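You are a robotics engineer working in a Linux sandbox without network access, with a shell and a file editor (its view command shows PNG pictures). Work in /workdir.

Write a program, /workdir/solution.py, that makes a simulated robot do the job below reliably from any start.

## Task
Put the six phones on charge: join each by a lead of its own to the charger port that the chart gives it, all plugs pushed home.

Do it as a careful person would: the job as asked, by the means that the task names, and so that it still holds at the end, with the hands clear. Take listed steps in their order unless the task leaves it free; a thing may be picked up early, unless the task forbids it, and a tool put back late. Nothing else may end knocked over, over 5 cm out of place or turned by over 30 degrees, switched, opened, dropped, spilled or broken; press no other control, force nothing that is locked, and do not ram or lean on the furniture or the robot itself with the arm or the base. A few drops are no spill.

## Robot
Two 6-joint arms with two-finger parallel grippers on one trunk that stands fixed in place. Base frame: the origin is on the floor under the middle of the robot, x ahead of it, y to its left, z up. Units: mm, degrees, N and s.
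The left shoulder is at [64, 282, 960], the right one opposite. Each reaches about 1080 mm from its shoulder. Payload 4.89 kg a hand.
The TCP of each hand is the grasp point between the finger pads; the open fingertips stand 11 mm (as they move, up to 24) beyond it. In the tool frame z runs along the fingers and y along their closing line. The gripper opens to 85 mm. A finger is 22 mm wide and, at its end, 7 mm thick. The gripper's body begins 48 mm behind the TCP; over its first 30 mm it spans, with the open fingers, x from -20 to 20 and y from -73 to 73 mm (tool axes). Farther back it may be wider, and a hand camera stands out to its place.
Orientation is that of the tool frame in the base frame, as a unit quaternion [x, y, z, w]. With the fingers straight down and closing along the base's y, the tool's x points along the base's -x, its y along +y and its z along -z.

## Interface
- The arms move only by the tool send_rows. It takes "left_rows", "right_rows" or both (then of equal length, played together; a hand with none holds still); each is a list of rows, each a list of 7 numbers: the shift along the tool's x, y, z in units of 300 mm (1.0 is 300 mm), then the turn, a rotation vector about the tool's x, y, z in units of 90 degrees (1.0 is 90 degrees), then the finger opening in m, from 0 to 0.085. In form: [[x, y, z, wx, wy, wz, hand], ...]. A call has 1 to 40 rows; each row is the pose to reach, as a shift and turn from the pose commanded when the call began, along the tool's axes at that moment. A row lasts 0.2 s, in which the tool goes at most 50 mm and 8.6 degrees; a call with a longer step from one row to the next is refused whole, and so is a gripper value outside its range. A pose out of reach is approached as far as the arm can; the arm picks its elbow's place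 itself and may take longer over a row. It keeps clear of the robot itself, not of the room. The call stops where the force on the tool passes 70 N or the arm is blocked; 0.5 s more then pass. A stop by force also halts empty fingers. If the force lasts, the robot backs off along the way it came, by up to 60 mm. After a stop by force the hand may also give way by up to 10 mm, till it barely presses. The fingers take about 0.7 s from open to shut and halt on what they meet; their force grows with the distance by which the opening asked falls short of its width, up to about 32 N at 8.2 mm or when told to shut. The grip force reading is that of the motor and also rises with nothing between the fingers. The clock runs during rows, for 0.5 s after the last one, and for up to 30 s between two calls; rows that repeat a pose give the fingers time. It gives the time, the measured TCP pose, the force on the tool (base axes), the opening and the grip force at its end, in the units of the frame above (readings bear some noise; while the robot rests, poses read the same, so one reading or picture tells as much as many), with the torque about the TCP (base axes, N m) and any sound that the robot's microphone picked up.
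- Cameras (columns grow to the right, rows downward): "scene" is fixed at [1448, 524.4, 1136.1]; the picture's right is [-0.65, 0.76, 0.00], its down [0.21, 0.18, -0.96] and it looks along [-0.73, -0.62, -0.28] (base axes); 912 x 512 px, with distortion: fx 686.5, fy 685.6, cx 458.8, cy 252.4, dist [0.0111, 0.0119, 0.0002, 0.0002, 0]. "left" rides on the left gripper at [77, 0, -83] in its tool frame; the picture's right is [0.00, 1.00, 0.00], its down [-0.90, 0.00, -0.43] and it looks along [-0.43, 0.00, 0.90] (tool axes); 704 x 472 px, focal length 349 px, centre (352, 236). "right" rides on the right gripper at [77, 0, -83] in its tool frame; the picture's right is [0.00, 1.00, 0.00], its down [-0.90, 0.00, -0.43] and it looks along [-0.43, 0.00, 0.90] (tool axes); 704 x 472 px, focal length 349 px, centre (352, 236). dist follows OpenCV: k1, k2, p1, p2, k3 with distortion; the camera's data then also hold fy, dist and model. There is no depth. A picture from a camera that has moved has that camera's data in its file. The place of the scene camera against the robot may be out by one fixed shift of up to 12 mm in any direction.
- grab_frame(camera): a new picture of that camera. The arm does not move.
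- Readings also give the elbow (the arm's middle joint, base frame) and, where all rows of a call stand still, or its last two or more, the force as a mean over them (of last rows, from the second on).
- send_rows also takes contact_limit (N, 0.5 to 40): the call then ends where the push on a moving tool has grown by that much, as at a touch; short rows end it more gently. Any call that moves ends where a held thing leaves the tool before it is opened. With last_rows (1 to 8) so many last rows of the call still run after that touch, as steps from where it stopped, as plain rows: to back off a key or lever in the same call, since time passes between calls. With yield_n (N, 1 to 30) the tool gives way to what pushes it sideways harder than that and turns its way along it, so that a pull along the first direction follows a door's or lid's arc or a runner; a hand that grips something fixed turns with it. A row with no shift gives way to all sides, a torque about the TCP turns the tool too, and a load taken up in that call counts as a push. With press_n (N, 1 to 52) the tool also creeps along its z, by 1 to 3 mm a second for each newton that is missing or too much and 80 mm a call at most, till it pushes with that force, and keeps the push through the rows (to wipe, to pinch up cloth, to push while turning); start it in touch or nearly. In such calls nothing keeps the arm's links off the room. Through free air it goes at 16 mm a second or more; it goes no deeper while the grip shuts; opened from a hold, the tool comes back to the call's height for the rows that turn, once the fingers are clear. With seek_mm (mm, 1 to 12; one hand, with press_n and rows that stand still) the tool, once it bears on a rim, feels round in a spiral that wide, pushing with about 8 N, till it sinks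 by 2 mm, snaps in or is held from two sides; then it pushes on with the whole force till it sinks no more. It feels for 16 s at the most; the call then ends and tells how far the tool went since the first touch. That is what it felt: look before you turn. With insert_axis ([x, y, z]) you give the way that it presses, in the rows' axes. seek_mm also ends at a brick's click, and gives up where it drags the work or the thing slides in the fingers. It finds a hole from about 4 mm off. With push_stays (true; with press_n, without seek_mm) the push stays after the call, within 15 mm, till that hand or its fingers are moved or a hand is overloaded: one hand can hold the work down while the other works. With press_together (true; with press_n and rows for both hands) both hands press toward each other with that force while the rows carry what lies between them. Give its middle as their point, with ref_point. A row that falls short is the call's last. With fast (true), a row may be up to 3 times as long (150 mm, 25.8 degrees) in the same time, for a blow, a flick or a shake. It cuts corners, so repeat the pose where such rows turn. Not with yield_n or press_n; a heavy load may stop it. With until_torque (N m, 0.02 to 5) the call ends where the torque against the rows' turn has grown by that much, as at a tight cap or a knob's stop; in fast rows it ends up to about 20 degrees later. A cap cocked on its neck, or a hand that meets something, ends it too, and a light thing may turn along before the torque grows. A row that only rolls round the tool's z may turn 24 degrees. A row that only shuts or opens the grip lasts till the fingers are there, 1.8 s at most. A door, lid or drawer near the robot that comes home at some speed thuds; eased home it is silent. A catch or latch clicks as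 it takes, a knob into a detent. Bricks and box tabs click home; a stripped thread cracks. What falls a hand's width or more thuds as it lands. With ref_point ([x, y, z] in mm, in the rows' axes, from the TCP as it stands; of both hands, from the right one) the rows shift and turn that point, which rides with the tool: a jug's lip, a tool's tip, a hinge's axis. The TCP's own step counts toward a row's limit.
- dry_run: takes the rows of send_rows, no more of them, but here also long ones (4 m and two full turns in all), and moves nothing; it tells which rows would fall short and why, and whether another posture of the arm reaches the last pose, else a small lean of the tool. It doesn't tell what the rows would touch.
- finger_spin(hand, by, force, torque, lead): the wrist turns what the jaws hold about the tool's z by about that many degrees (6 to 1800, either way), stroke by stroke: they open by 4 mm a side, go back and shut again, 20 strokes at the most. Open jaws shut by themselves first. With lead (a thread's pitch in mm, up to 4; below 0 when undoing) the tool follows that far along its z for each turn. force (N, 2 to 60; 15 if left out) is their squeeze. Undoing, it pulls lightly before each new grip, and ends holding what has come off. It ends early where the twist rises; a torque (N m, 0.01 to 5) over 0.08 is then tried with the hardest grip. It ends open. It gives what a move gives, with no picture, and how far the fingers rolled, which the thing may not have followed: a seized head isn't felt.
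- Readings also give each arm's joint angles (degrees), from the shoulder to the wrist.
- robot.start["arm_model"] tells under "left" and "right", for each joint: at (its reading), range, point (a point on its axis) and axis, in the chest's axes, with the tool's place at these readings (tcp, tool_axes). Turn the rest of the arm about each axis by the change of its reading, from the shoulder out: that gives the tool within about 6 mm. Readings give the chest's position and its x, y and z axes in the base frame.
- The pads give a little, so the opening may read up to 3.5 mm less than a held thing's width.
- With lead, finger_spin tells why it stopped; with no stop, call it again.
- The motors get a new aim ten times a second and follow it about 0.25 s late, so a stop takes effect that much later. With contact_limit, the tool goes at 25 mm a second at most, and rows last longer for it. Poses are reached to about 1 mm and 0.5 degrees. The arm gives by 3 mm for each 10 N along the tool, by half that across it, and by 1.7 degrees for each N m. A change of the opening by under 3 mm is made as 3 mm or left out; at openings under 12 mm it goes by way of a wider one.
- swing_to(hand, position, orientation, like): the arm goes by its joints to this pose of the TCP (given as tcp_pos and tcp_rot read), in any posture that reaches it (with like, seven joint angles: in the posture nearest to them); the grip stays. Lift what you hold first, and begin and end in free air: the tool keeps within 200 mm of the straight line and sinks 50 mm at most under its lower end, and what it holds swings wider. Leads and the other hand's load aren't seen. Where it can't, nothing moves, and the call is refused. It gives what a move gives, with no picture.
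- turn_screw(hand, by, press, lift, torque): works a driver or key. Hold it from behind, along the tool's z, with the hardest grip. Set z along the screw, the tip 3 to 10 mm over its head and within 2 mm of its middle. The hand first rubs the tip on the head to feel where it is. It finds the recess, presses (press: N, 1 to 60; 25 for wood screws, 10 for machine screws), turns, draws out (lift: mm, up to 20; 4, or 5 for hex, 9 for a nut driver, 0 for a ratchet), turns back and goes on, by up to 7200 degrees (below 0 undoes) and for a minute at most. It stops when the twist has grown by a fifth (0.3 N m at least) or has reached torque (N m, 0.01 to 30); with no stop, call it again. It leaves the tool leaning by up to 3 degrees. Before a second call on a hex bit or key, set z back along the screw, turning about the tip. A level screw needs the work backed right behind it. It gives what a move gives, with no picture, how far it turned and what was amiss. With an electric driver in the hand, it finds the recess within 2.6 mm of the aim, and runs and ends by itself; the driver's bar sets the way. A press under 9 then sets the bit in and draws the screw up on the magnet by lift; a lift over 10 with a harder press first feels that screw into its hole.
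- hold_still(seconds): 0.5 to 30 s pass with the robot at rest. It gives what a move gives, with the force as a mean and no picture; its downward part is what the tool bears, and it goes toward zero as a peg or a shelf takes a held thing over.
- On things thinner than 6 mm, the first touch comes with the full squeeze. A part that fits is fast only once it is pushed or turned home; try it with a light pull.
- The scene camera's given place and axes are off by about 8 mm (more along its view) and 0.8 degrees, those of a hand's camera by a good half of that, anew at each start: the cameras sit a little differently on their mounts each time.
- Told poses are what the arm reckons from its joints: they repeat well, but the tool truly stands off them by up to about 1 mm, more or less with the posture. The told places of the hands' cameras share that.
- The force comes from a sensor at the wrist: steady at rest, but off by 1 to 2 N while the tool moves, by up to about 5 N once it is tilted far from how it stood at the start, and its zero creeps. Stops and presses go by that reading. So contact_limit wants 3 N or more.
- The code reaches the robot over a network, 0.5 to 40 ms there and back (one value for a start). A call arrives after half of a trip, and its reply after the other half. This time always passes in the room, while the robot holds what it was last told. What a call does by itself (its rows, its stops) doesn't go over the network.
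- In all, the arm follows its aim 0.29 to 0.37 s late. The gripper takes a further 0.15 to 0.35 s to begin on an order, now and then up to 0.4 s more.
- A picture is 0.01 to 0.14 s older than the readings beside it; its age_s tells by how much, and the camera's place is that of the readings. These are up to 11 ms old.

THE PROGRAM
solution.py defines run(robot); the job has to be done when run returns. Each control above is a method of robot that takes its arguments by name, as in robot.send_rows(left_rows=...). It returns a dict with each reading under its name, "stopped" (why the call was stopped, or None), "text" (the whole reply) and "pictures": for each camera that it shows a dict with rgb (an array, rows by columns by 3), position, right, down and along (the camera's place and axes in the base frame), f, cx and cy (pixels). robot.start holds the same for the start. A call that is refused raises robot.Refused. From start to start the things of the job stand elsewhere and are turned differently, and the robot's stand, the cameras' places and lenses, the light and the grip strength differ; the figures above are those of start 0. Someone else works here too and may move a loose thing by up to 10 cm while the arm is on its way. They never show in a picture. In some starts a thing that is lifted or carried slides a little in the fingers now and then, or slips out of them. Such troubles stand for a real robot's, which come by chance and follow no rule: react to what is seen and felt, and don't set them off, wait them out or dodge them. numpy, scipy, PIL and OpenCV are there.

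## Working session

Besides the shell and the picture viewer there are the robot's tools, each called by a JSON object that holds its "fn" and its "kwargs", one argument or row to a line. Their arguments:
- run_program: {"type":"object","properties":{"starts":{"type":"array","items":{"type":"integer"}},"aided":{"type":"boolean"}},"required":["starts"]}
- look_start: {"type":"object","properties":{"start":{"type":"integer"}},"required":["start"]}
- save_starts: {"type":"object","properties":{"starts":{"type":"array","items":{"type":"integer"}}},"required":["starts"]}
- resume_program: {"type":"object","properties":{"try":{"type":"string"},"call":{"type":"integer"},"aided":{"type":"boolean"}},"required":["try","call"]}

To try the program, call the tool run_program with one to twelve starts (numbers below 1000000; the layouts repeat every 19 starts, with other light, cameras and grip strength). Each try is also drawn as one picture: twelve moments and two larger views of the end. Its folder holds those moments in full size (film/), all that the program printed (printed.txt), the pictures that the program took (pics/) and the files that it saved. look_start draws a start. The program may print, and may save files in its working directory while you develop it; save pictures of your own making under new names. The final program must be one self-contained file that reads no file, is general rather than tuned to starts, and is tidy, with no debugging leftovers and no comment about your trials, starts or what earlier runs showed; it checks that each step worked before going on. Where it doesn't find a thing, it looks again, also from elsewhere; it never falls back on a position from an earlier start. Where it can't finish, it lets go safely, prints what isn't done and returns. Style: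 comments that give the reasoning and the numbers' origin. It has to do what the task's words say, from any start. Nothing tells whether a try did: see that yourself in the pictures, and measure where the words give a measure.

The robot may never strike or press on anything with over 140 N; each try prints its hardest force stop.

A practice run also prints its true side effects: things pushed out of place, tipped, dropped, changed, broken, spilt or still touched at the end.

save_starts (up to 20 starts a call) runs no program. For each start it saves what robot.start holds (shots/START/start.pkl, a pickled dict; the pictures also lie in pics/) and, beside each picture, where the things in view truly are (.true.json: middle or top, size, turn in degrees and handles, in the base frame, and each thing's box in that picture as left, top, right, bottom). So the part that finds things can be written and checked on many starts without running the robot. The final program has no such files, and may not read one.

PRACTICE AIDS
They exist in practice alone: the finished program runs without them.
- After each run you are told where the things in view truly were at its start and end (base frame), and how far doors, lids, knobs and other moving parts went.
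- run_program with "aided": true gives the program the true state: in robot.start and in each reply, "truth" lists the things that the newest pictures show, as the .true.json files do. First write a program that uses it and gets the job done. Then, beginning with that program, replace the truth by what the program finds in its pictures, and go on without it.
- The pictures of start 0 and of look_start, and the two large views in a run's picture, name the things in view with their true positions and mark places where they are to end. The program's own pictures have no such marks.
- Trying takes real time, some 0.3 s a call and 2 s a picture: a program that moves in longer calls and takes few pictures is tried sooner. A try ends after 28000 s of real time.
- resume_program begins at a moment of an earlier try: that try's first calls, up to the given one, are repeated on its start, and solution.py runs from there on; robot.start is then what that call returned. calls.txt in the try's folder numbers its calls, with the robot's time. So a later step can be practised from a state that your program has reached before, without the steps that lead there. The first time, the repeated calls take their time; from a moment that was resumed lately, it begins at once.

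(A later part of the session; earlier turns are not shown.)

```bash
cd /workdir && cat src/50_survey.py && cat tmp/t16.py
```

```text
# --------------------------------------------------------------------------------- the survey

class Hole:
    """A port or a phone's socket: the middle of its opening, and the kind of plug that it takes."""

    def __init__(self, name, kind, place):
        self.name, self.kind, self.place = name, kind, place
        self.partner = None  # the hole that the chart joins it to
        self.end = None  # the end of a lead that sits in it
        self.contrast = 0.0  # of a socket's opening, when it was last seen
        self.doubtful = False  # whether it has to be measured again


class Surveyor:
    """Looks at the workplace with the right hand's camera, and keeps what it has measured."""

    # Stands for the survey.  The hand is turned about each of its axes for the calibration; the
    # second and third stand face the chart, and the last three the openings.
    STANDS = np.array([(70, 0, 210, 45, 0, 15), (50, 0, 230, 5, -45, 0), (-70, 0, 230, 20, -45, 0),
                       (-100, 20, 200, -40, 0, -15), (-120, -10, 122, 0, -35, 0),
                       (0, -10, 122, 0, -35, 0), (115, -10, 125, 0, -35, 0)])

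    def __init__(self, robot):
        self.robot, self.hand = robot, Hand(robot, 'right')
        self.mount = np.zeros(6)
        self.station = self.chart = None
        self.holes = []

    def look_from(self, pos, heading, pitch=0.0, roll=0.0):
        """A picture with the open hand at this pose."""
        # The rows at rest let the fingers open and the arm stand still before the picture.
        dwell = 1 if self.hand.opening > 80 else 3
        axes = self.hand.leaned(pos, hand_frame(heading, pitch, roll))
        self.hand.move(leg(pos, axes, 85, dwell=dwell))
        return self.picture()

    def picture(self):
        """A picture from where the hand is."""
        reply = self.robot.grab_frame(camera='right')
        self.truth = reply.get('truth') or []  #D
        log('  picture', self.robot.n)  #D
        return View(reply['pictures']['right'], self.mount)

    def look_around(self, stands):
        """Pictures from stands given as across, ahead, height, turn, pitch and roll."""
        station = self.station
        return [self.look_from(station.at(*stand[:3]), station.heading + stand[3], *stand[4:])
                for stand in stands]

    def find_station(self):
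        """Find the rack from above, and return that picture.

        From 350 mm over the table the camera takes in most of what the right hand can reach.
        """
        # The left hand makes room.  The right one turns close to the trunk, away from the board.
        Hand(self.robot, 'left').move(leg([520, 460, 1100]))
        self.hand.move(leg([min(self.hand.pos[0], 540), self.hand.pos[1], 1100]),
                       leg([560, -130, 1100], hand_frame(135)))
        for x, y in ((780, -130), (760, -30), (700, 100)):
            view = self.look_from(np.array([x, y, 1090.0]), 90, -10)
            if self.place_station(view):
                return view
        raise Trouble('the rack with the phones is not to be seen')

    def place_station(self, view):
        """Set the station roughly by the rack; tell whether this picture shows it."""
        rack = find_rack(view, USUAL_TABLE)
        if rack:
            middle, heading = rack
            origin = middle + CHARGER_AHEAD * direction(heading) - PHONE_TOP * UP
            self.station = Station(origin, heading)
        return bool(rack)

    def measure_ports(self, views):
        """Set the station by the row of its six ports."""
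        station = self.station
        offsets = (np.arange(6) - 2.5) * PORT_PITCH
        guesses = [station.at(offset, 0, PORT_HEIGHT) for offset in offsets]
        found = [find_hole(good_views(views, guess, station.heading), guess, station.heading,
                           PORT_SIZE, (6, 7, 5)) for guess in guesses]
        log('ports', [(station.local(place), round(contrast, 2)) for place, contrast in found])  #D
        # A port in plain view has twice this contrast, or more.
        clear = np.array([contrast > 0.35 for _, contrast in found])
        if clear.sum() < 4:
            raise Trouble("the charger's ports are not clearly seen")
        places = np.array([place for place, _ in found])[clear]
        run, middle = np.polyfit(offsets[clear], places, 1)
        self.station = Station(middle - PORT_HEIGHT * UP, heading_of(run) + 90)
        log('station', self.station.origin, self.station.heading)  #D

    def measure_socket(self, socket, views):
        """Seek a socket at the shelf's height, and tell whether these pictures show it.

        The phones lie loose, so each has to be sought by itself.  A black cable may look like a
        socket too, but not as clearly as the socket did.
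        """
        heading, guess = self.station.heading, socket.place + AXIS_DROP * UP
        place, contrast = find_hole(good_views(views, guess, heading), guess, heading,
                                    SOCKET_SIZE, (12, 6, 0))
        log('socket', self.station.local(place), round(contrast, 2), 'was', self.station.local(guess), round(socket.contrast, 2))  #D
        seen = contrast > max(0.2, 0.7 * socket.contrast)
        if seen:
            socket.place[:2], socket.contrast = place[:2], contrast
        return seen

    def measure_again(self, socket):
        """Look at a socket from close by, as its phone may have been nudged."""
        across = min(self.station.local(socket.place)[0], 115)  # as far as the arm reaches
        stands = [(across + aside, -10, 135, 0, -35, 0) for aside in (-70, 0)]
        self.measure_socket(socket, self.look_around(stands))
        socket.doubtful = False

    def feel_height(self):
        """Touch the charger's top between two numbers: the hand's own reckoning of heights is up
        to 1 mm off, and the fingers have to stop just short of the table."""
        station, hand = self.station, self.hand
        top = station.at(0, -18, CHARGER_TOP + FINGER_LENGTH)
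        hand.move(leg(top + 60 * UP, hand_frame(station.heading), 0, dwell=2),
                  leg(top + 5 * UP, dwell=2))
        hand.travel(leg(top - 5 * UP, step=1.5), contact_limit=4)
        error = hand.pos[2] - top[2]
        log('felt', error)  #D
        hand.move(leg(top + 60 * UP))
        if abs(error) > 3.5:
            raise Trouble("the charger's top is not felt where it was seen")
        station.origin[2] += error

    def read_chart(self, views, phones):
        """The phones' places in the rack in the order of the chart's rows."""
        others = (self.look_around([(across, 0, 240, 0, -45, 0)])[0] for across in (20, 90, -60))
        for view in itertools.chain(views, others):
            reading = self.chart.read(view, phones)
            if reading:
                order, paper = reading
                self.station.cast = paper[0] / paper[2]
                return order
        raise Trouble('the chart cannot be read')

    def measure(self, above, views):
        """Measure the station's holes in these pictures, and pair them as the chart says."""
        features = calibrate([above] + views, self.mount)
        self.place_station(above)
        self.measure_ports([above] + views)
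        station = self.station
        self.chart = Chart(features, station)
        sockets = [Hole('phone %d from the robot' % (slot + 1), SMALL, station.at(
            (slot - 2.5) * PHONE_PITCH, -CHARGER_AHEAD, SOCKET_HEIGHT - AXIS_DROP))
            for slot in range(6)]
        for socket in sockets:
            socket.doubtful = not self.measure_socket(socket, views)
        order = self.read_chart(views[1:3], phone_colours(above, station))
        self.feel_height()
        for socket in sockets:
            socket.place[2] = station.table + SOCKET_HEIGHT - AXIS_DROP
        slots = range(6) if first_port_is_nearest(above, station) else range(5, -1, -1)
        ports = [Hole('port %d' % (row + 1), WIDE,
                      station.at((slot - 2.5) * PORT_PITCH, 0, PORT_HEIGHT - AXIS_DROP))
                 for row, slot in enumerate(slots)]
        # The chart lists the ports from 1 to 6, top down.
        for port, slot in zip(ports, order):
            port.partner, sockets[slot].partner = sockets[slot], port
        self.holes = ports + sockets

    def survey(self):
        """Find and measure the station.  What is not made out is looked at from other stands."""
        above = self.find_station()
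        for farther in (0, 12, 24):
            stands = self.STANDS + np.array([-farther, farther, farther, 0, 0, 0])
            try:
                return self.measure(above, self.look_around(stands))
            except FAILURES as failure:
                log('SURVEY', failure)  #D
                last = failure
        raise last
exec(open('/workdir/tmp/t6.py').read().split("if __name__")[0])
run=sys.argv[1]; rows=[]
for n in map(int,sys.argv[2:]):
    j=job_at(run,n); views=[load(pic(run,c),j.mount) for c in (n+2,n+4,n+6)]
    tops=[Tabletop(v,j.station) for v in views]; ov=Overlay(tops); ims=[]
    for t in tops+[ov]:
        im=np.dstack([t.colours[...,0],t.colours[...,1],0.5*(~t.seen)+0.5*(t.on_table==0)])[:400,60:460]
        ims.append((im[::-1]*255).clip(0,255).astype(np.uint8))
    rows.append(np.hstack(ims)); print([p for p in ov.plugs() if p.score>.45])
cv2.imwrite('/workdir/tmp/m.png',cv2.resize(np.vstack(rows)[...,::-1],None,fx=.8,fy=.8))
```

```bash
cd /workdir && cat src/40_plugs.py && cat tmp/t6.py | head -60
```

```text
# ---------------------------------------------------------------------------------- the leads

class Kind:
    """The shape of a plug, measured in close pictures; the widths agree with the grip's reading."""

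    def __init__(self, name, width, height, length, tip_width, tip_length):
        self.name, self.width, self.height, self.length = name, width, height, length
        self.tip_width, self.tip_length = tip_width, tip_length


WIDE, SMALL = Kind('wide', 16.0, 8.0, 24.0, 12.0, 9.0), Kind('small', 12.0, 7.0, 22.0, 8.3, 6.5)
SLEEVE_LENGTH, SLEEVE_WIDTH, CABLE_WIDTH, CABLE_LENGTH = 10.0, 5.5, 3.6, 355.0


class Plug:
    """Where a plug lies.  `front` is the middle of its body's front face, where the metal tip
    begins; `heading` points from there back to its cable, and that end is raised by `tilt`.

    The `score` tells how well its outline fits the picture: a plug in the open scores 0.7, one
    among cables 0.55, and cables alone up to 0.45.
    """

    def __init__(self, kind, front, heading, white, score, tilt=0.0):
        self.kind, self.front, self.heading, self.tilt = kind, front, heading % 360, tilt
        self.white, self.score = white, score
        self.measured = False  # whether its height and tilt are known for sure
        self.axis = np.cos(np.radians(tilt)) * direction(heading) + np.sin(np.radians(tilt)) * UP

    def at(self, back):
        """The point of its axis so far behind the front face."""
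        return self.front + back * self.axis

    @property
    def middle(self):
        return self.at(self.kind.length / 2)

    @property
    def cable_end(self):
        return self.at(self.kind.length + SLEEVE_LENGTH)

    def spine(self):
        """Points along its axis from the tip to the sleeve's end, and its half width at each."""
        kind = self.kind
        backs = np.arange(-kind.tip_length, kind.length + SLEEVE_LENGTH + 1, 3.0)
        widths = np.select([backs < 0, backs < kind.length + 1], [kind.tip_width, kind.width],
                           SLEEVE_WIDTH)
        return self.at(backs[:, None]), widths / 2

    def moved(self, shift, turn=0.0, tilt=0.0, kind=None):
        """The same plug shifted, turned about its middle and given this tilt."""
        kind = kind or self.kind
        plug = Plug(kind, self.front, self.heading + turn, self.white, self.score, tilt)
        plug.front = self.middle + shift - kind.length / 2 * plug.axis
        return plug
    def __repr__(self): return '%s%s(%.0f,%.0f,%.0f q%.2f%s)' % (self.kind.name[0], 'bw'[int(self.white)], *self.middle[:2], self.heading, self.score, ' z%.1f t%.1f' % (self.middle[2], self.tilt) if self.tilt or abs(self.middle[2] - 744) > 2 else '')  #D


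@functools.lru_cache(2000)
def outline(kind, step, slant=(0.0, 0.0)):
    """A filter that answers 1 to this plug's outline, and the row of its body's front face.

    Rows run from the tip back along the cable.  The first layer weighs what has the plug's own
    colour, the second what has the other.  Seen from aside, a plug shows its flanks too and looks
    wider and longer by its height times `slant` (less a little for its rounded edges).
    """
    fine = 0.25
    across, back = np.meshgrid(np.arange(-16, 16 + fine, fine), np.arange(-16, 46 + fine, fine))
    wider, longer = 0.4 * kind.height * np.array(slant)
    shape = ((abs(across) < kind.width / 2 + wider) & (back > -longer)
             & (back < kind.length + longer))
    shape |= ((abs(across) < kind.tip_width / 2 + wider / 2)
              & (back > -kind.tip_length - longer / 2) & (back < 1))
    shape |= (abs(across) < SLEEVE_WIDTH / 2) & (back > 1) & (back < kind.length + SLEEVE_LENGTH)
    shape |= (abs(across) < CABLE_WIDTH / 2) & (back > 1)
    inward = cv2.distanceTransform(shape.astype(np.uint8), cv2.DIST_L2, 3) * fine
    outward = cv2.distanceTransform((~shape).astype(np.uint8), cv2.DIST_L2, 3) * fine
    # The outline tells most, so the body's core counts for less; the cable soon bends away.
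    fade = np.clip((kind.length + 19 - back) / 9, 0, 1)
    inside = shape * np.where(inward < 2.5, 1.0, 0.5) * fade
    outside = (~shape & (outward < 3.0)) * fade
    own = inside / inside.sum() - outside / outside.sum()
    # The other colour may lie over the plug or beside it, and the metal tip may show either.
    other = own * np.where(shape, np.where(back < 0, 1.0, 0.6), 0.3)
    every = int(round(step / fine))
    weights = cv2.blur(np.dstack([own, other]).astype(np.float32), (every | 1, every | 1))
    return weights[::every, ::every] * every ** 2, int(round(16 / step))


def distinct(plugs):
    """The surest of these sightings, without those that overlap a surer one."""
    kept = []
    for plug in sorted(plugs, key=lambda plug: -plug.score):
        spine = np.array([plug.at(back) for back in (0, 11, 22)])
        if plug.score > 0.35 and all(np.linalg.norm(spine - other.at(back), axis=1).min() > 9
                                     for other in kept for back in (-4, 4, 12, 20, 28)):
            kept.append(plug)
    return kept


class Tabletop:
    """What one picture shows of the table in front of the station, as maps at 0.5 mm a cell.

    `cover` tells how much of a cell is not wood, and `colours` parts that into black and white.
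    """

    STEP = 0.5

    def __init__(self, view, station):
        self.eye, self.station = view.pos, station
        self.height = station.table + 4.0  # half way up a plug
        self.origin = station.at(-330, -30, 4.0)
        places = grid(self.origin, station.across, station.ahead, np.arange(0, 720, self.STEP),
                      np.arange(0, 350, self.STEP))
        rgb = view.sample(places)
        self.seen = ((view.sample(places, view.clear_of_open_fingers()) > 250)
                     & ~station.hides(view.pos, places[::4, ::4]).repeat(4, 0).repeat(4, 1))
        # White, black and metal all lack the wood's yellow, so the share of it that is missing
        # in a cell tells how much of the cell is covered, however blurred the picture is.
        yellow = rgb[..., 0] - rgb[..., 2] * station.cast
        bright = rgb.mean(2) + 1
        tint = tints(rgb[::4, ::4])
        wood = wood_tint(tint[self.seen[::4, ::4]])
        bare = (unlikeness(tint, wood) < 0.12) & self.seen[::4, ::4]
        bare = cv2.erode(bare.astype(np.uint8), np.ones((3, 3), np.uint8)).astype(np.float32)

        def of_bare_wood(values):
            """The values as the wood close by has them, in whatever shade lies there."""
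            total, weight = (
                cv2.GaussianBlur(layer, (0, 0), 3) + 0.01 * cv2.GaussianBlur(layer, (0, 0), 15)
                for layer in (values[::4, ::4] * bare, bare))
            usual = np.median(values[::4, ::4][bare > 0]) if bare.any() else 1.0
            return cv2.resize((total + 1e-5 * usual) / (weight + 1e-5), values.shape[::-1])

        self.cover = np.clip(1.25 * (0.9 - yellow / np.maximum(of_bare_wood(yellow), 3)), 0, 1)
        self.cover[~self.seen] = 0.4
        # In log brightness, black plugs lie 0.55 or more under the wood's and white ones above it.
        whiteness = np.clip((np.log(bright / of_bare_wood(bright)) + 0.35) / 0.45, 0, 1)
        whiteness[~self.seen] = 0.5
        self.colours = self.cover[..., None] * np.dstack([1 - whiteness, whiteness])
        # The table's top is the hull of the wood; the dark floor beyond it is no plug.
        self.on_table = np.zeros(self.seen.shape, np.uint8)
        solid = cv2.findNonZero(cv2.erode(bare, np.ones((3, 3), np.uint8)).astype(np.uint8))
        if solid is not None:
            cv2.fillConvexPoly(self.on_table, cv2.convexHull(solid) * 4, 1)
            self.on_table = cv2.dilate(self.on_table, np.ones((17, 17), np.uint8))

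    def cells(self, points):
        """The column and row of the maps in which each of these places lies."""
        offset = np.asarray(points) - self.origin
        return np.stack([offset @ self.station.across, offset @ self.station.ahead], -1) / self.STEP

    def read(self, layer, points):
        """A map's values at a grid of places."""
        cells = self.cells(points).astype(np.float32)
        return cv2.remap(layer.astype(np.float32, copy=False), cells, None, cv2.INTER_LINEAR,
                         borderMode=cv2.BORDER_REPLICATE)

    def as_seen(self, points):
        """Where things that are not on the table appear in the maps."""
        sight = points - self.eye
        return self.eye + sight * (self.height - self.eye[2]) / sight[..., 2:]

    def clutter(self):
        """A map of where there is no bare table."""
        return np.where(self.on_table > 0, self.cover, 1).astype(np.float32)

    def without(self, plugs):
        """The map of colours without these plugs; a cable of the other colour on them stays."""
        layers = [self.colours[..., white] * self.seen for white in (0, 1)]
        for plug in plugs:
            side = direction(plug.heading - 90)
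            for point, girth in zip(*plug.spine()):
                box = np.array([(girth + 1.5) * side, 3 * plug.axis, girth / 2 * UP])
                corners = point + np.array(list(itertools.product((-1, 1), repeat=3))) @ box
                cells = cv2.convexHull(self.cells(self.as_seen(corners)).round().astype(np.int32))
                metal = (point - plug.front) @ plug.axis < 0
                for layer in layers if metal else [layers[int(plug.white)]]:
                    cv2.fillConvexPoly(layer, cells, 0)
        return np.dstack(layers)

    def fit(self, rough, turns):
        """The best fit within 7 mm and these turns of a roughly known plug, at its height."""
        kind, sight, fits = rough.kind, rough.middle - self.eye, []
        weights, front_row = outline(kind, self.STEP, tuple(
            round(abs(sight @ direction(rough.heading + turn) / sight[2]), 1) for turn in (-90, 0)))
        weights = weights[..., ::-1].copy() if rough.white else weights
        columns = (np.arange(weights.shape[1] + 28) - weights.shape[1] // 2 - 14) * self.STEP
        rows = (np.arange(weights.shape[0] + 28) - front_row - 14) * self.STEP
        for turn in turns:
            trial = rough.moved(0, turn, rough.tilt)
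            places = grid(trial.front, direction(trial.heading - 90), trial.axis, columns, rows)
            scores = cv2.matchTemplate(self.read(self.colours, self.as_seen(places)), weights,
                                       cv2.TM_CCORR)
            _, score, _, (column, row) = cv2.minMaxLoc(scores)
            fits.append((score, *places[row + front_row, column + weights.shape[1] // 2], turn))
        # The mean over the fits that are nearly as good as the best is finer than their steps.
        fits = np.array(fits)
        score = fits[:, 0].max()
        *front, turn = np.average(fits[:, 1:], 0, np.maximum(fits[:, 0] - score + 0.015, 0))
        plug = Plug(kind, np.array(front), rough.heading + turn, rough.white, score, rough.tilt)
        # A body of the other colour is another plug.
        body = grid(plug.front, direction(plug.heading - 90), plug.axis, np.arange(-5, 6),
                    np.arange(kind.length))
        black, white = self.read(self.colours, self.as_seen(body)).mean((0, 1))
        plug.score -= 0.3 * ((white > black) != plug.white)
        return plug

    def plug_near(self, rough, kinds):
        """The plug of one of these kinds that fits best near a roughly known one."""
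        rough = max((self.fit(rough.moved(0, 0, rough.tilt, kind), range(-12, 13, 6))
                     for kind in kinds), key=lambda plug: plug.score)
        return self.fit(rough, range(-5, 6))

    def plugs(self):
        """All that looks like a loose plug, the surest first.

        An outline half way between the two kinds is run over a coarser map at every 15 degrees.
        Where it answers, both kinds are fitted, either way round.
        """
        colours = cv2.resize(self.colours, None, fx=0.5, fy=0.5, interpolation=cv2.INTER_AREA)
        weights, front_row = outline(Kind('either', 14.5, 7.5, 23.0, 10.0, 8.0), 1.0)
        middle = np.array([weights.shape[1] // 2, front_row + 11.5])
        headings, answers = np.arange(0, 360, 15), []
        for heading in headings:
            turn = cv2.getRotationMatrix2D(middle, float(self.station.heading - heading), 1.0)
            turn[:, 2] += 36 - middle
            turned = cv2.warpAffine(weights[..., 0], turn, (73, 73))
            answers.append(cv2.filter2D(colours, -1, turned))
        found = []
        for white in (0, 1):
            mixed = [answer[..., white] + 0.4 * answer[..., 1 - white] for answer in answers]
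            best, which = np.max(mixed, 0), np.argmax(mixed, 0)
            best[~(self.seen & (self.on_table > 0))[::2, ::2]] = 0
            nearby = cv2.dilate(best, np.ones((9, 9), np.uint8))
            peaks = np.argwhere((best == nearby) & (best > 0.25))
            for row, column in sorted(peaks, key=lambda peak: -best[tuple(peak)])[:20]:
                middle = self.origin + column * self.station.across + row * self.station.ahead
                if all(np.linalg.norm(middle - plug.middle) > 11 or plug.score < 0.6
                       for plug in found):
                    rough = Plug(WIDE, middle, headings[which[row, column]], bool(white), 0.0)
                    rough.front = middle - WIDE.length / 2 * rough.axis
                    found += [self.plug_near(rough.moved(0, flip), (WIDE, SMALL))
                              for flip in (0, 180)]
        return distinct(found)

    def links(self, start, heading, white, plugs):
        """For each plug, how well a cable of this colour is seen to run to it from `start`.

        Many paths are grown at once, 4 mm a step, and those are kept that stay on such a cable
        and bend least.  The answer is near 1 for an unbroken cable and 0 where no path arrives.
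        """
        cable = 0.4 * self.cover + 0.6 * self.colours[..., int(white)]
        cable = cv2.GaussianBlur(cable, (0, 0), 1.2)
        cable[~self.seen | (self.on_table == 0)] = 0.55  # a cable may or may not be there
        turns = np.array([0, -5, 5, -11, 11, -19, 19, -28, 28])  # at most a radius of 8 mm
        ends = np.array([plug.cable_end for plug in plugs]).reshape(-1, 3)
        arrivals = np.array([plug.heading + 180 for plug in plugs])
        places = start + np.array([-2, 0, 2])[:, None] * direction(heading - 90)
        headings, bends, costs = np.full(3, float(heading)), np.zeros(3), np.zeros(3)
        best = np.zeros(len(plugs))
        for count in range(1, int(1.25 * CABLE_LENGTH / 4)):
            jerks = turns - bends[:, None]
            costs = (costs[:, None] + (turns / 45) ** 2 + (jerks / 30) ** 2).ravel()
            bends, headings = np.tile(turns, len(bends)), (headings[:, None] + turns).ravel()
            angles = np.radians(headings)
            places = places.repeat(len(turns), 0) + 4 * np.column_stack(
                [np.cos(angles), np.sin(angles), 0 * angles])
            costs += 1 - self.read(cable, places[None])[0]
            # Of paths within 2 mm and 10 degrees of each other, only the best goes on.
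            order = np.argsort(costs)
            states = np.column_stack([places[order, :2] / 2, headings[order] / 10]).round()
            kept = order[np.sort(np.unique(states @ [1e6, 1e3, 1], return_index=True)[1])[:600]]
            places, headings, bends, costs = places[kept], headings[kept], bends[kept], costs[kept]
            if count > 0.8 * CABLE_LENGTH / 4:
                there = ((np.linalg.norm(places[:, None, :2] - ends[:, :2], axis=2) < 5)
                         & (abs(wrapped(headings[:, None] - arrivals)) < 35))
                best = np.maximum(best, (there * (1 - costs[:, None] / count)).max(0))
        return best


class Overlay(Tabletop):
    """What pictures from several sides have in common, as if seen from far above.

    Cables and plugs in the air appear at another place in each picture, and so drop out, while a
    plug that lies on the table under them stays whole.
    """

    def __init__(self, tops):
        vars(self).update(vars(tops[0]))
        seen = np.array([top.seen for top in tops])
        self.eye, self.seen = self.origin + 1e6 * UP, seen.any(0)
        self.cover = np.where(seen == self.seen, [top.cover for top in tops], 1).min(0)
        # The colour is that which most of the pictures show there.
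        colours = sum(top.colours * top.seen[..., None] for top in tops) + np.float32(1e-6)
        self.colours = colours * (self.cover / colours.sum(2))[..., None]
        self.on_table = np.max([top.on_table for top in tops], 0)


def in_space(rough, top, slanted):
    """A plug's true height and tilt, from its fits to a picture from above and one from aside.

    To each eye, the plug's axis lies in one plane with its fit; the two planes cross in it.
    """
    plug, other = (tabletop.plug_near(rough, [rough.kind]) for tabletop in (top, slanted))
    eye, other_eye = top.eye, slanted.eye
    normal = np.cross(plug.front - eye, plug.axis)
    other_normal = np.cross(other.front - other_eye, other.axis)
    axis = np.cross(normal, other_normal)
    axis *= np.sign(axis @ plug.axis) / np.linalg.norm(axis)
    sight = plug.front - eye
    front = eye + sight * ((other_eye - eye) @ other_normal) / (sight @ other_normal)
    score = (plug.score + other.score) / 2
    tilt = np.clip(np.degrees(np.arcsin(axis[2])), -50, 50)
    return Plug(plug.kind, front, heading_of(axis), rough.white, score, tilt)


def locate(rough, eye, top, slanted):
    """Measure a plug that was seen from `eye` in two close pictures.

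    It may hang on a cable, and so be anywhere along that line of sight; low is likelier.
    """
    table, found = top.station.table, []
    for height in range(4, 60, 9):
        along = (eye - rough.middle) * (table + height - rough.middle[2]) / (eye - rough.middle)[2]
        found.append(in_space(rough.moved(along), top, slanted))
        if found[-1].score > 0.62 and abs(found[-1].middle[2] - table - height) < 7:
            break
    likeliest = max(found, key=lambda plug: plug.score - abs(plug.middle[2] - table) / 500)
    plug = in_space(likeliest, top, slanted)
    # On a plug that lies flat, this reads 2 degrees of tilt too little and 1.5 mm of height too
    # much, and scatters by as much again.  Within that, a plug is taken to lie flat on the table.
    tilt = plug.tilt + 2 if abs(plug.tilt + 2) > 4 else 0.0
    resting = plug.kind.height / 2 + plug.kind.length / 2 * np.sin(np.radians(abs(tilt)))
    free = plug.middle[2] - table - resting
    return plug.moved(-(free if free < 5 else 1.5) * UP, 0, tilt)


def as_seated(plug, views):
    """How a plug that is to sit in a hole really stands, scored by the sharpness of its flanks.

    Averaged along the plug, the flanks of body and sleeve are sharpest at the true turn, whatever
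    lies behind them.  A tilt shows as a turn to those views that see the plug from aside.
    """
    kind = plug.kind
    columns, shifts = np.arange(-14, 14.1, 0.25), np.arange(-2.5, 2.6, 0.25)
    parts = ((kind.width, kind.height, np.arange(2, kind.length - 1)),
             (SLEEVE_WIDTH - 0.5, 0, kind.length + np.arange(2, SLEEVE_LENGTH - 1)))
    maps = [np.ascontiguousarray(tints(view.rgb)[..., :2]) for view in views]
    trials = []
    for turn, tilt in itertools.product(range(-12, 13), range(-12, 13, 3)):
        trial = Plug(kind, plug.front, plug.heading + turn, plug.white, 0.0, tilt)
        across = direction(trial.heading - 90)
        for view, tint in zip(views, maps):
            sight, sharpness = trial.middle - view.pos, 0
            for width, height, rows in parts:
                flank = width / 2 + 0.4 * height * abs(sight @ across / sight[2])
                places = grid(trial.front, across, trial.axis, columns, rows)
                profile = view.sample(places, tint).mean(0)
                edges = np.linalg.norm(profile[6:] - profile[:-6], axis=1)
                left, right = (np.interp(shifts + side * flank, columns[3:-3], edges)
                               for side in (-1, 1))
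                sharpness += np.sqrt(left * right) / len(parts)
            trial.score += sharpness.max() / len(views)
        trials.append(trial)
    # Where the views cannot tell, the plug is taken to be level.
    return max(trials, key=lambda trial: trial.score * (1 - abs(trial.tilt) / 300))
exec(open('/workdir/dev/off.py').read()); exec(open('/workdir/dev/debug.py').read())
import time
start=pickle.load(open('/workdir/shots/0/start.pkl','rb'))
class R: pass
def job_at(run,n):
    r=R(); r.start=start; r.Refused=ValueError; j=Job(Counting(r)); restore(j,'/workdir/runs/%s/state_%03d.pkl'%(run,n)); return j
LOG[0]=sys.stdout
if __name__=='__main__':
  run='034_start46'
  for n,pics,xy in [(133,(141,143),(895,14)),(163,(171,173),(891,1)),(223,(231,233),(874,-4)),(279,(287,289),(885,-5)),(335,(339,341),(888,-9))]:
    j=job_at(run,n); views=[load(pic(run,c),j.mount) for c in range(n+2,pics[0],2)]
    it=iter(views); j.look_around=lambda stands:[next(it) for _ in stands]; LOG[0]=open('/dev/null','w'); j.overview()
    end=min(j.loose(),key=lambda e:np.linalg.norm(e.plug.middle[:2]-xy)); it2=iter([load(pic(run,c),j.mount) for c in pics]); j.look_from=lambda *a:next(it2); j.truth=[]
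    tops=j.look_at(end); LOG[0]=sys.stdout
    t=time.time(); others=[o for o in j.ends if o is not end]; g=j.plan_grasp(end.plug,[0,5,10,15],others,PLAIN); t1=time.time(); g2=j.plan_grasp(end.plug,[0,5,10,15],others,PLAIN,shove=True)
    print(n,end.plug,end.twin.plug,g and (g.turn,g.pitch,g.roll),g2 and (g2.turn,g2.pitch,g2.roll),'%.1f %.1f'%(t1-t,time.time()-t1))
    if g2: j.way_in(end,g2.pos+9*UP,g2.axes,tops,g2)
  j=job_at('034_start66',394); j.all_truth=[]
  j.look_around=lambda stands:[load(pic('034_start66',c),j.mount) for c in (415,396,376)]
  t=time.time(); print(j.inspect(),time.time()-t)
```

```bash
cd /workdir && cat src/10_base.py src/20_camera.py
```

```text
"""Put six phones on charge: each by a lead of its own, to the port that the chart names.

The right hand does the work, and its camera all the looking:

1. It looks at the station from several sides, works out from those pictures how the camera really
   sits on its mount, measures the ports and the phones' sockets, and reads the chart.
2. It takes the leads one by one, and finds their plugs afresh before every grasp.  A plug that is
   out of reach or hemmed in is first slid into the open with a fingertip.
3. It feels each plug into its hole and pushes until the snap is heard.  The grip's width tells of
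   a slip, and a pop of a plug that has come out again; either is put right.
4. It looks at all the seated plugs from close by, and puts in afresh any that stands askew.

Units are mm, degrees and N, and places are in the base frame.
"""
import contextlib
import functools
import itertools

import cv2
import numpy as np
from scipy.optimize import least_squares, linear_sum_assignment
from scipy.spatial.transform import Rotation
import sys, time, pickle, traceback  #D
np.set_printoptions(suppress=True, precision=1, linewidth=200)  #D
LOG = [None]  #D
def log(*a): print(*a, file=LOG[0])  #D

UP = np.array([0.0, 0.0, 1.0])

# The fingers, felt against the table: with a nearly shut grip their tips stand 24.8 mm beyond the
# TCP and are 22 mm wide and 5.8 mm thick.
FINGER_LENGTH, FINGER_WIDTH, FINGER_THICK = 24.8, 22.0, 5.8


class Trouble(Exception):
    """A step did not work; the message says what was seen or felt."""


# In a picture that shows nothing to measure, the fits fail with one of the other two.
FAILURES = (Trouble, ValueError, cv2.error)


def direction(heading):
    """The level unit vector at this angle from the base's x."""
    return np.array([np.cos(np.radians(heading)), np.sin(np.radians(heading)), 0.0])


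def heading_of(vector):
    """The angle from the base's x at which this vector points, as seen from above."""
    return np.degrees(np.arctan2(vector[1], vector[0]))


def wrapped(angle):
    """The same angle between -180 and 180 degrees."""
    return (angle + 180.0) % 360.0 - 180.0


def hand_frame(heading, pitch=0.0, roll=0.0):
    """Tool axes with the fingers down and the camera's side of the hand toward `heading`.

    Pitch tilts the fingers toward the heading, roll tilts them to the right of it.  At the
    working heading of about 90 degrees, a positive roll thus points them away from the robot.
    """
    ahead = direction(heading)
    upright = np.column_stack([ahead, np.cross(ahead, UP), -UP])
    return upright @ Rotation.from_euler('XY', [-roll, pitch], degrees=True).as_matrix()


class Hand:
    """One arm, moved through poses given in the base frame."""

    def __init__(self, robot, side):
        self.robot, self.side = robot, side
        self.read(robot.start)
        self.aim, self.aim_axes = self.pos, self.axes
        self.opening = min(self.gap, 85.0)
        chest = np.array(robot.start['chest position'])
        self.shoulder = chest + np.array(robot.start['arm_model'][side]['point'][0])
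        self.snaps = 0  # how many plugs were heard to go home
        self.pops = []  # where the hand was when plugs were heard to come out
        self.pressed = False  # whether the last call ended under load

    def read(self, reply):
        """Keep this arm's readings."""
        self.pos = np.array(reply[self.side + '_tcp_pos'], float)
        self.axes = Rotation.from_quat(reply[self.side + '_tcp_rot']).as_matrix()
        self.force = np.array(reply[self.side + '_force'], float)
        self.gap = float(reply[self.side + '_finger_gap'])

    def bearing(self, wrist):
        """The heading of the right arm's plane, which passes 133.8 mm beside the wrist."""
        outward = wrist - self.shoulder
        return heading_of(outward) - np.degrees(np.arcsin(133.8 / np.hypot(*outward[:2])))

    def forearm(self, pos, axes):
        """Both ends of the right forearm at this pose of the tool, or None if it is out of reach.

        From the arm model: the wrist's last axis lies 242 mm behind the TCP, and a 100 mm link
        leads on to the forearm.  Upper arm and forearm are 425 and 392 mm long; 7 mm are kept in
        hand, as a straight arm cannot push.  The last joint cannot bring the hand's heading
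        within 5 degrees of the arm's bearing, and another 5 are kept in hand.
        """
        bearing = self.bearing(pos - 242.0 * axes[:, 2])
        wrist, outward = pos - 242.0 * axes[:, 2] - self.shoulder, direction(bearing)
        link = np.array([-axes[2, 2], axes[:, 2] @ outward])
        out, up = np.array([wrist @ outward, wrist[2]]) - 100.0 * link / np.linalg.norm(link)
        span = np.hypot(out, up)
        twist = (heading_of(axes[:, 0]) - bearing) % 360
        if span > 810.0 or not 10 < twist < 350:
            return None
        rise = np.arctan2(up, out) + np.arccos((425 ** 2 + span ** 2 - 392 ** 2) / (850 * span))
        return (self.shoulder + 425 * (np.cos(rise) * outward + np.sin(rise) * UP),
                self.shoulder + out * outward + up * UP)

    def leaned(self, pos, axes):
        """These axes, leaning away from the robot by as much as it takes to reach `pos`."""
        leans = Rotation.from_euler('y', -np.arange(0, 51, 2)[:, None], degrees=True).as_matrix()
        return next((choice for choice in leans @ axes if self.forearm(pos, choice)), axes)

    def send(self, rows, **options):
        """Play rows of (place, axes, opening); tell whether they ran to their end."""
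        table = []
        for pos, axes, opening in rows:
            shift = self.aim_axes.T @ (pos - self.aim) / 300.0
            turn = Rotation.from_matrix(self.aim_axes.T @ axes).as_rotvec(degrees=True) / 90.0
            table.append([*map(float, shift), *map(float, turn), float(opening) / 1000.0])
        try:
            reply = self.robot.send_rows(**{self.side + '_rows': table}, **options)
        except self.robot.Refused as refusal:
            raise Trouble('a move was refused: %s' % refusal)
        self.read(reply)
        heard = ' '.join(line for line in reply['text'].splitlines() if line.startswith('heard'))
        self.snaps += heard.count('snap')
        self.pops += [self.pos] * heard.count('pop')
        self.aim, self.aim_axes, self.opening = rows[-1]
        log('   ', self.side[0], len(rows), 'aim', self.aim, 'at', self.pos, 'F', self.force, 'gap', self.gap, 't', reply['clock'], (reply['stopped'] or '')[:70], [l for l in reply['text'].splitlines() if l.startswith('heard')] or '')  #D
        # Rows count from the commanded pose.  After a stop or a press that is only known from the
        # readings; otherwise it is nudged toward them, which evens out their 0.3 mm of scatter.
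        lost, self.pressed = self.pressed, bool(reply['stopped']) or 'press_n' in options
        share = 1.0 if lost or self.pressed or np.linalg.norm(self.pos - self.aim) > 1 else 0.3
        error = Rotation.from_matrix(self.aim_axes.T @ self.axes).as_rotvec()
        self.aim = self.aim + share * (self.pos - self.aim)
        self.aim_axes = self.aim_axes @ Rotation.from_rotvec(share * error).as_matrix()
        return not reply['stopped']

    def travel(self, *legs, **options):
        """Go through the legs, each made by `leg`; tell whether no stop cut that short.

        A call takes 40 rows, each of at most 50 mm and 8.6 degrees.
        """
        rows, pos, axes, opening = [], self.aim, self.aim_axes, self.opening
        for to, to_axes, to_opening, step, dwell in legs:
            to = pos if to is None else np.asarray(to, float)
            opening = opening if to_opening is None else to_opening
            turn = Rotation.from_matrix(axes.T @ (axes if to_axes is None else to_axes)).as_rotvec()
            count = int(max(1, np.ceil(np.linalg.norm(to - pos) / step),
                            np.ceil(np.degrees(np.linalg.norm(turn)) / min(8.0, 2 * step))))
            for share in np.arange(1, count + 1) / count:
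                rows.append((pos + share * (to - pos),
                             axes @ Rotation.from_rotvec(share * turn).as_matrix(), opening))
            rows += [rows[-1]] * dwell
            pos, axes = rows[-1][:2]
        return all(self.send(rows[first:first + 40], **options)
                   for first in range(0, len(rows), 40))

    def move(self, *legs, turning=False):
        """Like travel, through free air, where the last pose must be reached."""
        goal = [pos for pos, *_ in legs if pos is not None]
        if legs[0][1] is not None and not turning:
            self.turn_toward(legs[0][1])
        if not self.travel(*legs) or (goal and np.linalg.norm(self.pos - goal[-1]) > 4):
            raise Trouble('the %s hand was held up at %s' % (self.side, self.pos.round()))

    def turn_toward(self, axes):
        """Turn half way on the spot, if the short way to these axes may pass the wrist's limit."""
        bearing = self.bearing(self.pos)
        now, then = ((heading_of(frame[:, 0]) - bearing) % 360 for frame in (self.axes, axes))
        if abs(then - now) > 150:
            half_way = self.leaned(self.pos, hand_frame(bearing + (now + then) / 2))
            self.move(leg(self.pos, half_way), turning=True)

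    def grip(self, opening):
        """Set the opening on the spot; such a row lasts until the fingers are there."""
        self.travel(leg(opening=opening))


def leg(pos=None, axes=None, opening=None, step=45.0, dwell=0):
    """A straight stretch: `step` mm (or twice as many degrees) a row, then `dwell` rows at rest,
    since the arm lags its aim by about two rows and would cut the corner.  What is not given stays
    as it is."""
    return pos, axes, opening, step, dwell


# --------------------------------------------------------------------------------- the camera

class View:
    """One picture of the hand camera; `mount` is the shared correction of that camera's place."""

    def __init__(self, picture, mount):
        self.rgb = np.ascontiguousarray(picture['rgb'][..., :3])
        left, _, right = np.linalg.svd(np.column_stack(
            [picture['right'], picture['down'], picture['along']]))
        self.told_axes, self.told_pos = left @ right, np.array(picture['position'], float)
        self.focal = picture['f']
        # The told centre counts from the picture's corner, OpenCV from the first pixel's middle.
        self.centre = np.array([picture['cx'], picture['cy']]) - 0.5
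        self.mount = mount

    @property
    def pos(self):
        return self.told_pos + self.told_axes @ self.mount[:3]

    @property
    def axes(self):
        return self.told_axes @ Rotation.from_rotvec(self.mount[3:]).as_matrix()

    def project(self, points):
        """The pixels at which these places show."""
        seen = (np.asarray(points, float) - self.pos) @ self.axes
        return self.focal * seen[..., :2] / np.maximum(seen[..., 2:], 1e-3) + self.centre

    def rays(self, pixels):
        """The directions in which these pixels look."""
        flat = (np.asarray(pixels, float) - self.centre) / self.focal
        rays = np.concatenate([flat, np.ones_like(flat[..., :1])], -1) @ self.axes.T
        return rays / np.linalg.norm(rays, axis=-1, keepdims=True)

    def clear_of_open_fingers(self):
        """Mask of the pixels that the open fingers leave free.  They show under row 275, on
        either side of the columns 255 to 450."""
        mask = np.full(self.rgb.shape[:2], 255, np.uint8)
        corners = [[0, 385], [120, 350], [180, 270], [524, 270], [584, 350], [704, 385],
                   [704, 472], [0, 472]]
        cv2.fillPoly(mask, [np.array(corners)], 0)
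        mask[:, 255:450] = 255
        return mask

    def sample(self, points, image=None):
        """The picture (or a map made from it) as it shows on this grid of places."""
        image = self.rgb.astype(np.float32) if image is None else image
        return cv2.remap(image, self.project(points).astype(np.float32), None, cv2.INTER_LINEAR)


def grid(origin, across, along, columns, rows):
    """Places origin + column * across + row * along, as an array of rows by columns by 3."""
    return (np.asarray(origin, float) + np.asarray(columns)[None, :, None] * across
            + np.asarray(rows)[:, None, None] * along)


def tints(rgb):
    """Log brightness, blueness and greenness.  Shade changes only the first of them."""
    red, green, blue = np.moveaxis(np.log(np.asarray(rgb, np.float32) + 6.0), -1, 0)
    return np.stack([(red + green + blue) / 3, blue - red, green - (red + blue) / 2], -1)


def calibrate(views, mount):
    """Correct `mount` in place, and return the places of the features that it was fitted to.

    The camera sits several mm off its told place, but a plug must meet its port within 1 mm.
    Two sight lines to the same feature must cross; with the hand turned differently between the
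    pictures, that is true for only one shift and turn of the camera on its mount.
    """
    # The low contrast threshold lets the grain of the wood count too.
    sift = cv2.SIFT_create(1500, 3, 0.012, 10, 1.6, True)
    features = [sift.detectAndCompute(cv2.cvtColor(view.rgb, cv2.COLOR_RGB2GRAY),
                                      view.clear_of_open_fingers()) for view in views]
    pairs = []
    for a, b in itertools.combinations(range(len(views)), 2):
        (points_a, marks_a), (points_b, marks_b) = features[a], features[b]
        if min(len(points_a), len(points_b)) >= 2:
            pairs += [[a, *points_a[best.queryIdx].pt, b, *points_b[best.trainIdx].pt]
                      for best, second in cv2.BFMatcher().knnMatch(marks_a, marks_b, k=2)
                      if best.distance < 0.78 * second.distance]
    pairs = np.array(pairs).reshape(-1, 6)

    def sight_lines(sightings):
        origins, rays = np.empty((len(sightings), 3)), np.empty((len(sightings), 3))
        for index, view in enumerate(views):
            own = sightings[:, 0] == index
            origins[own], rays[own] = view.pos, view.rays(sightings[own, 1:])
        return origins, rays

    def misses(trial, chosen):
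        """By how many pixels each pair of sight lines fails to cross."""
        mount[:] = trial
        (from_a, ray_a), (from_b, ray_b) = sight_lines(chosen[:, :3]), sight_lines(chosen[:, 3:])
        across_a, across_b = np.cross(from_b - from_a, ray_a), np.cross(from_b - from_a, ray_b)
        spread = np.sqrt((across_a ** 2 + across_b ** 2).sum(1)) + 1e-9
        return views[0].focal * (across_a * ray_b).sum(1) / spread

    # 8 mm and 1 degree on the mount can make 20 pixels; false matches drop out as the fit narrows.
    mount[:] = 0
    for limit in (20.0, 6.0, 2.5, 1.2):
        kept = pairs[abs(misses(mount.copy(), pairs)) < limit]
        if len(kept) < 60:
            raise Trouble('the pictures share too few features to calibrate the camera')
        mount[:] = least_squares(misses, mount.copy(), args=(kept,), loss='cauchy',
                                 f_scale=limit / 4, x_scale=[1, 1, 1, 0.003, 0.003, 0.003]).x
    log('calibration', len(pairs), len(kept), mount[:3], np.degrees(mount[3:]) * 10, 'median px %.2f' % np.median(abs(misses(mount.copy(), kept))))  #D
    (from_a, ray_a), (from_b, ray_b) = sight_lines(kept[:, :3]), sight_lines(kept[:, 3:])
    normal = np.cross(ray_a, ray_b)
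    square = (normal ** 2).sum(1)
    depth = (np.cross(from_b - from_a, ray_b) * normal).sum(1) / (square + 1e-12)
    # Sight lines less than 15 degrees apart tell little of the depth.
    return (from_a + depth[:, None] * ray_a)[square > np.sin(np.radians(15)) ** 2]
```

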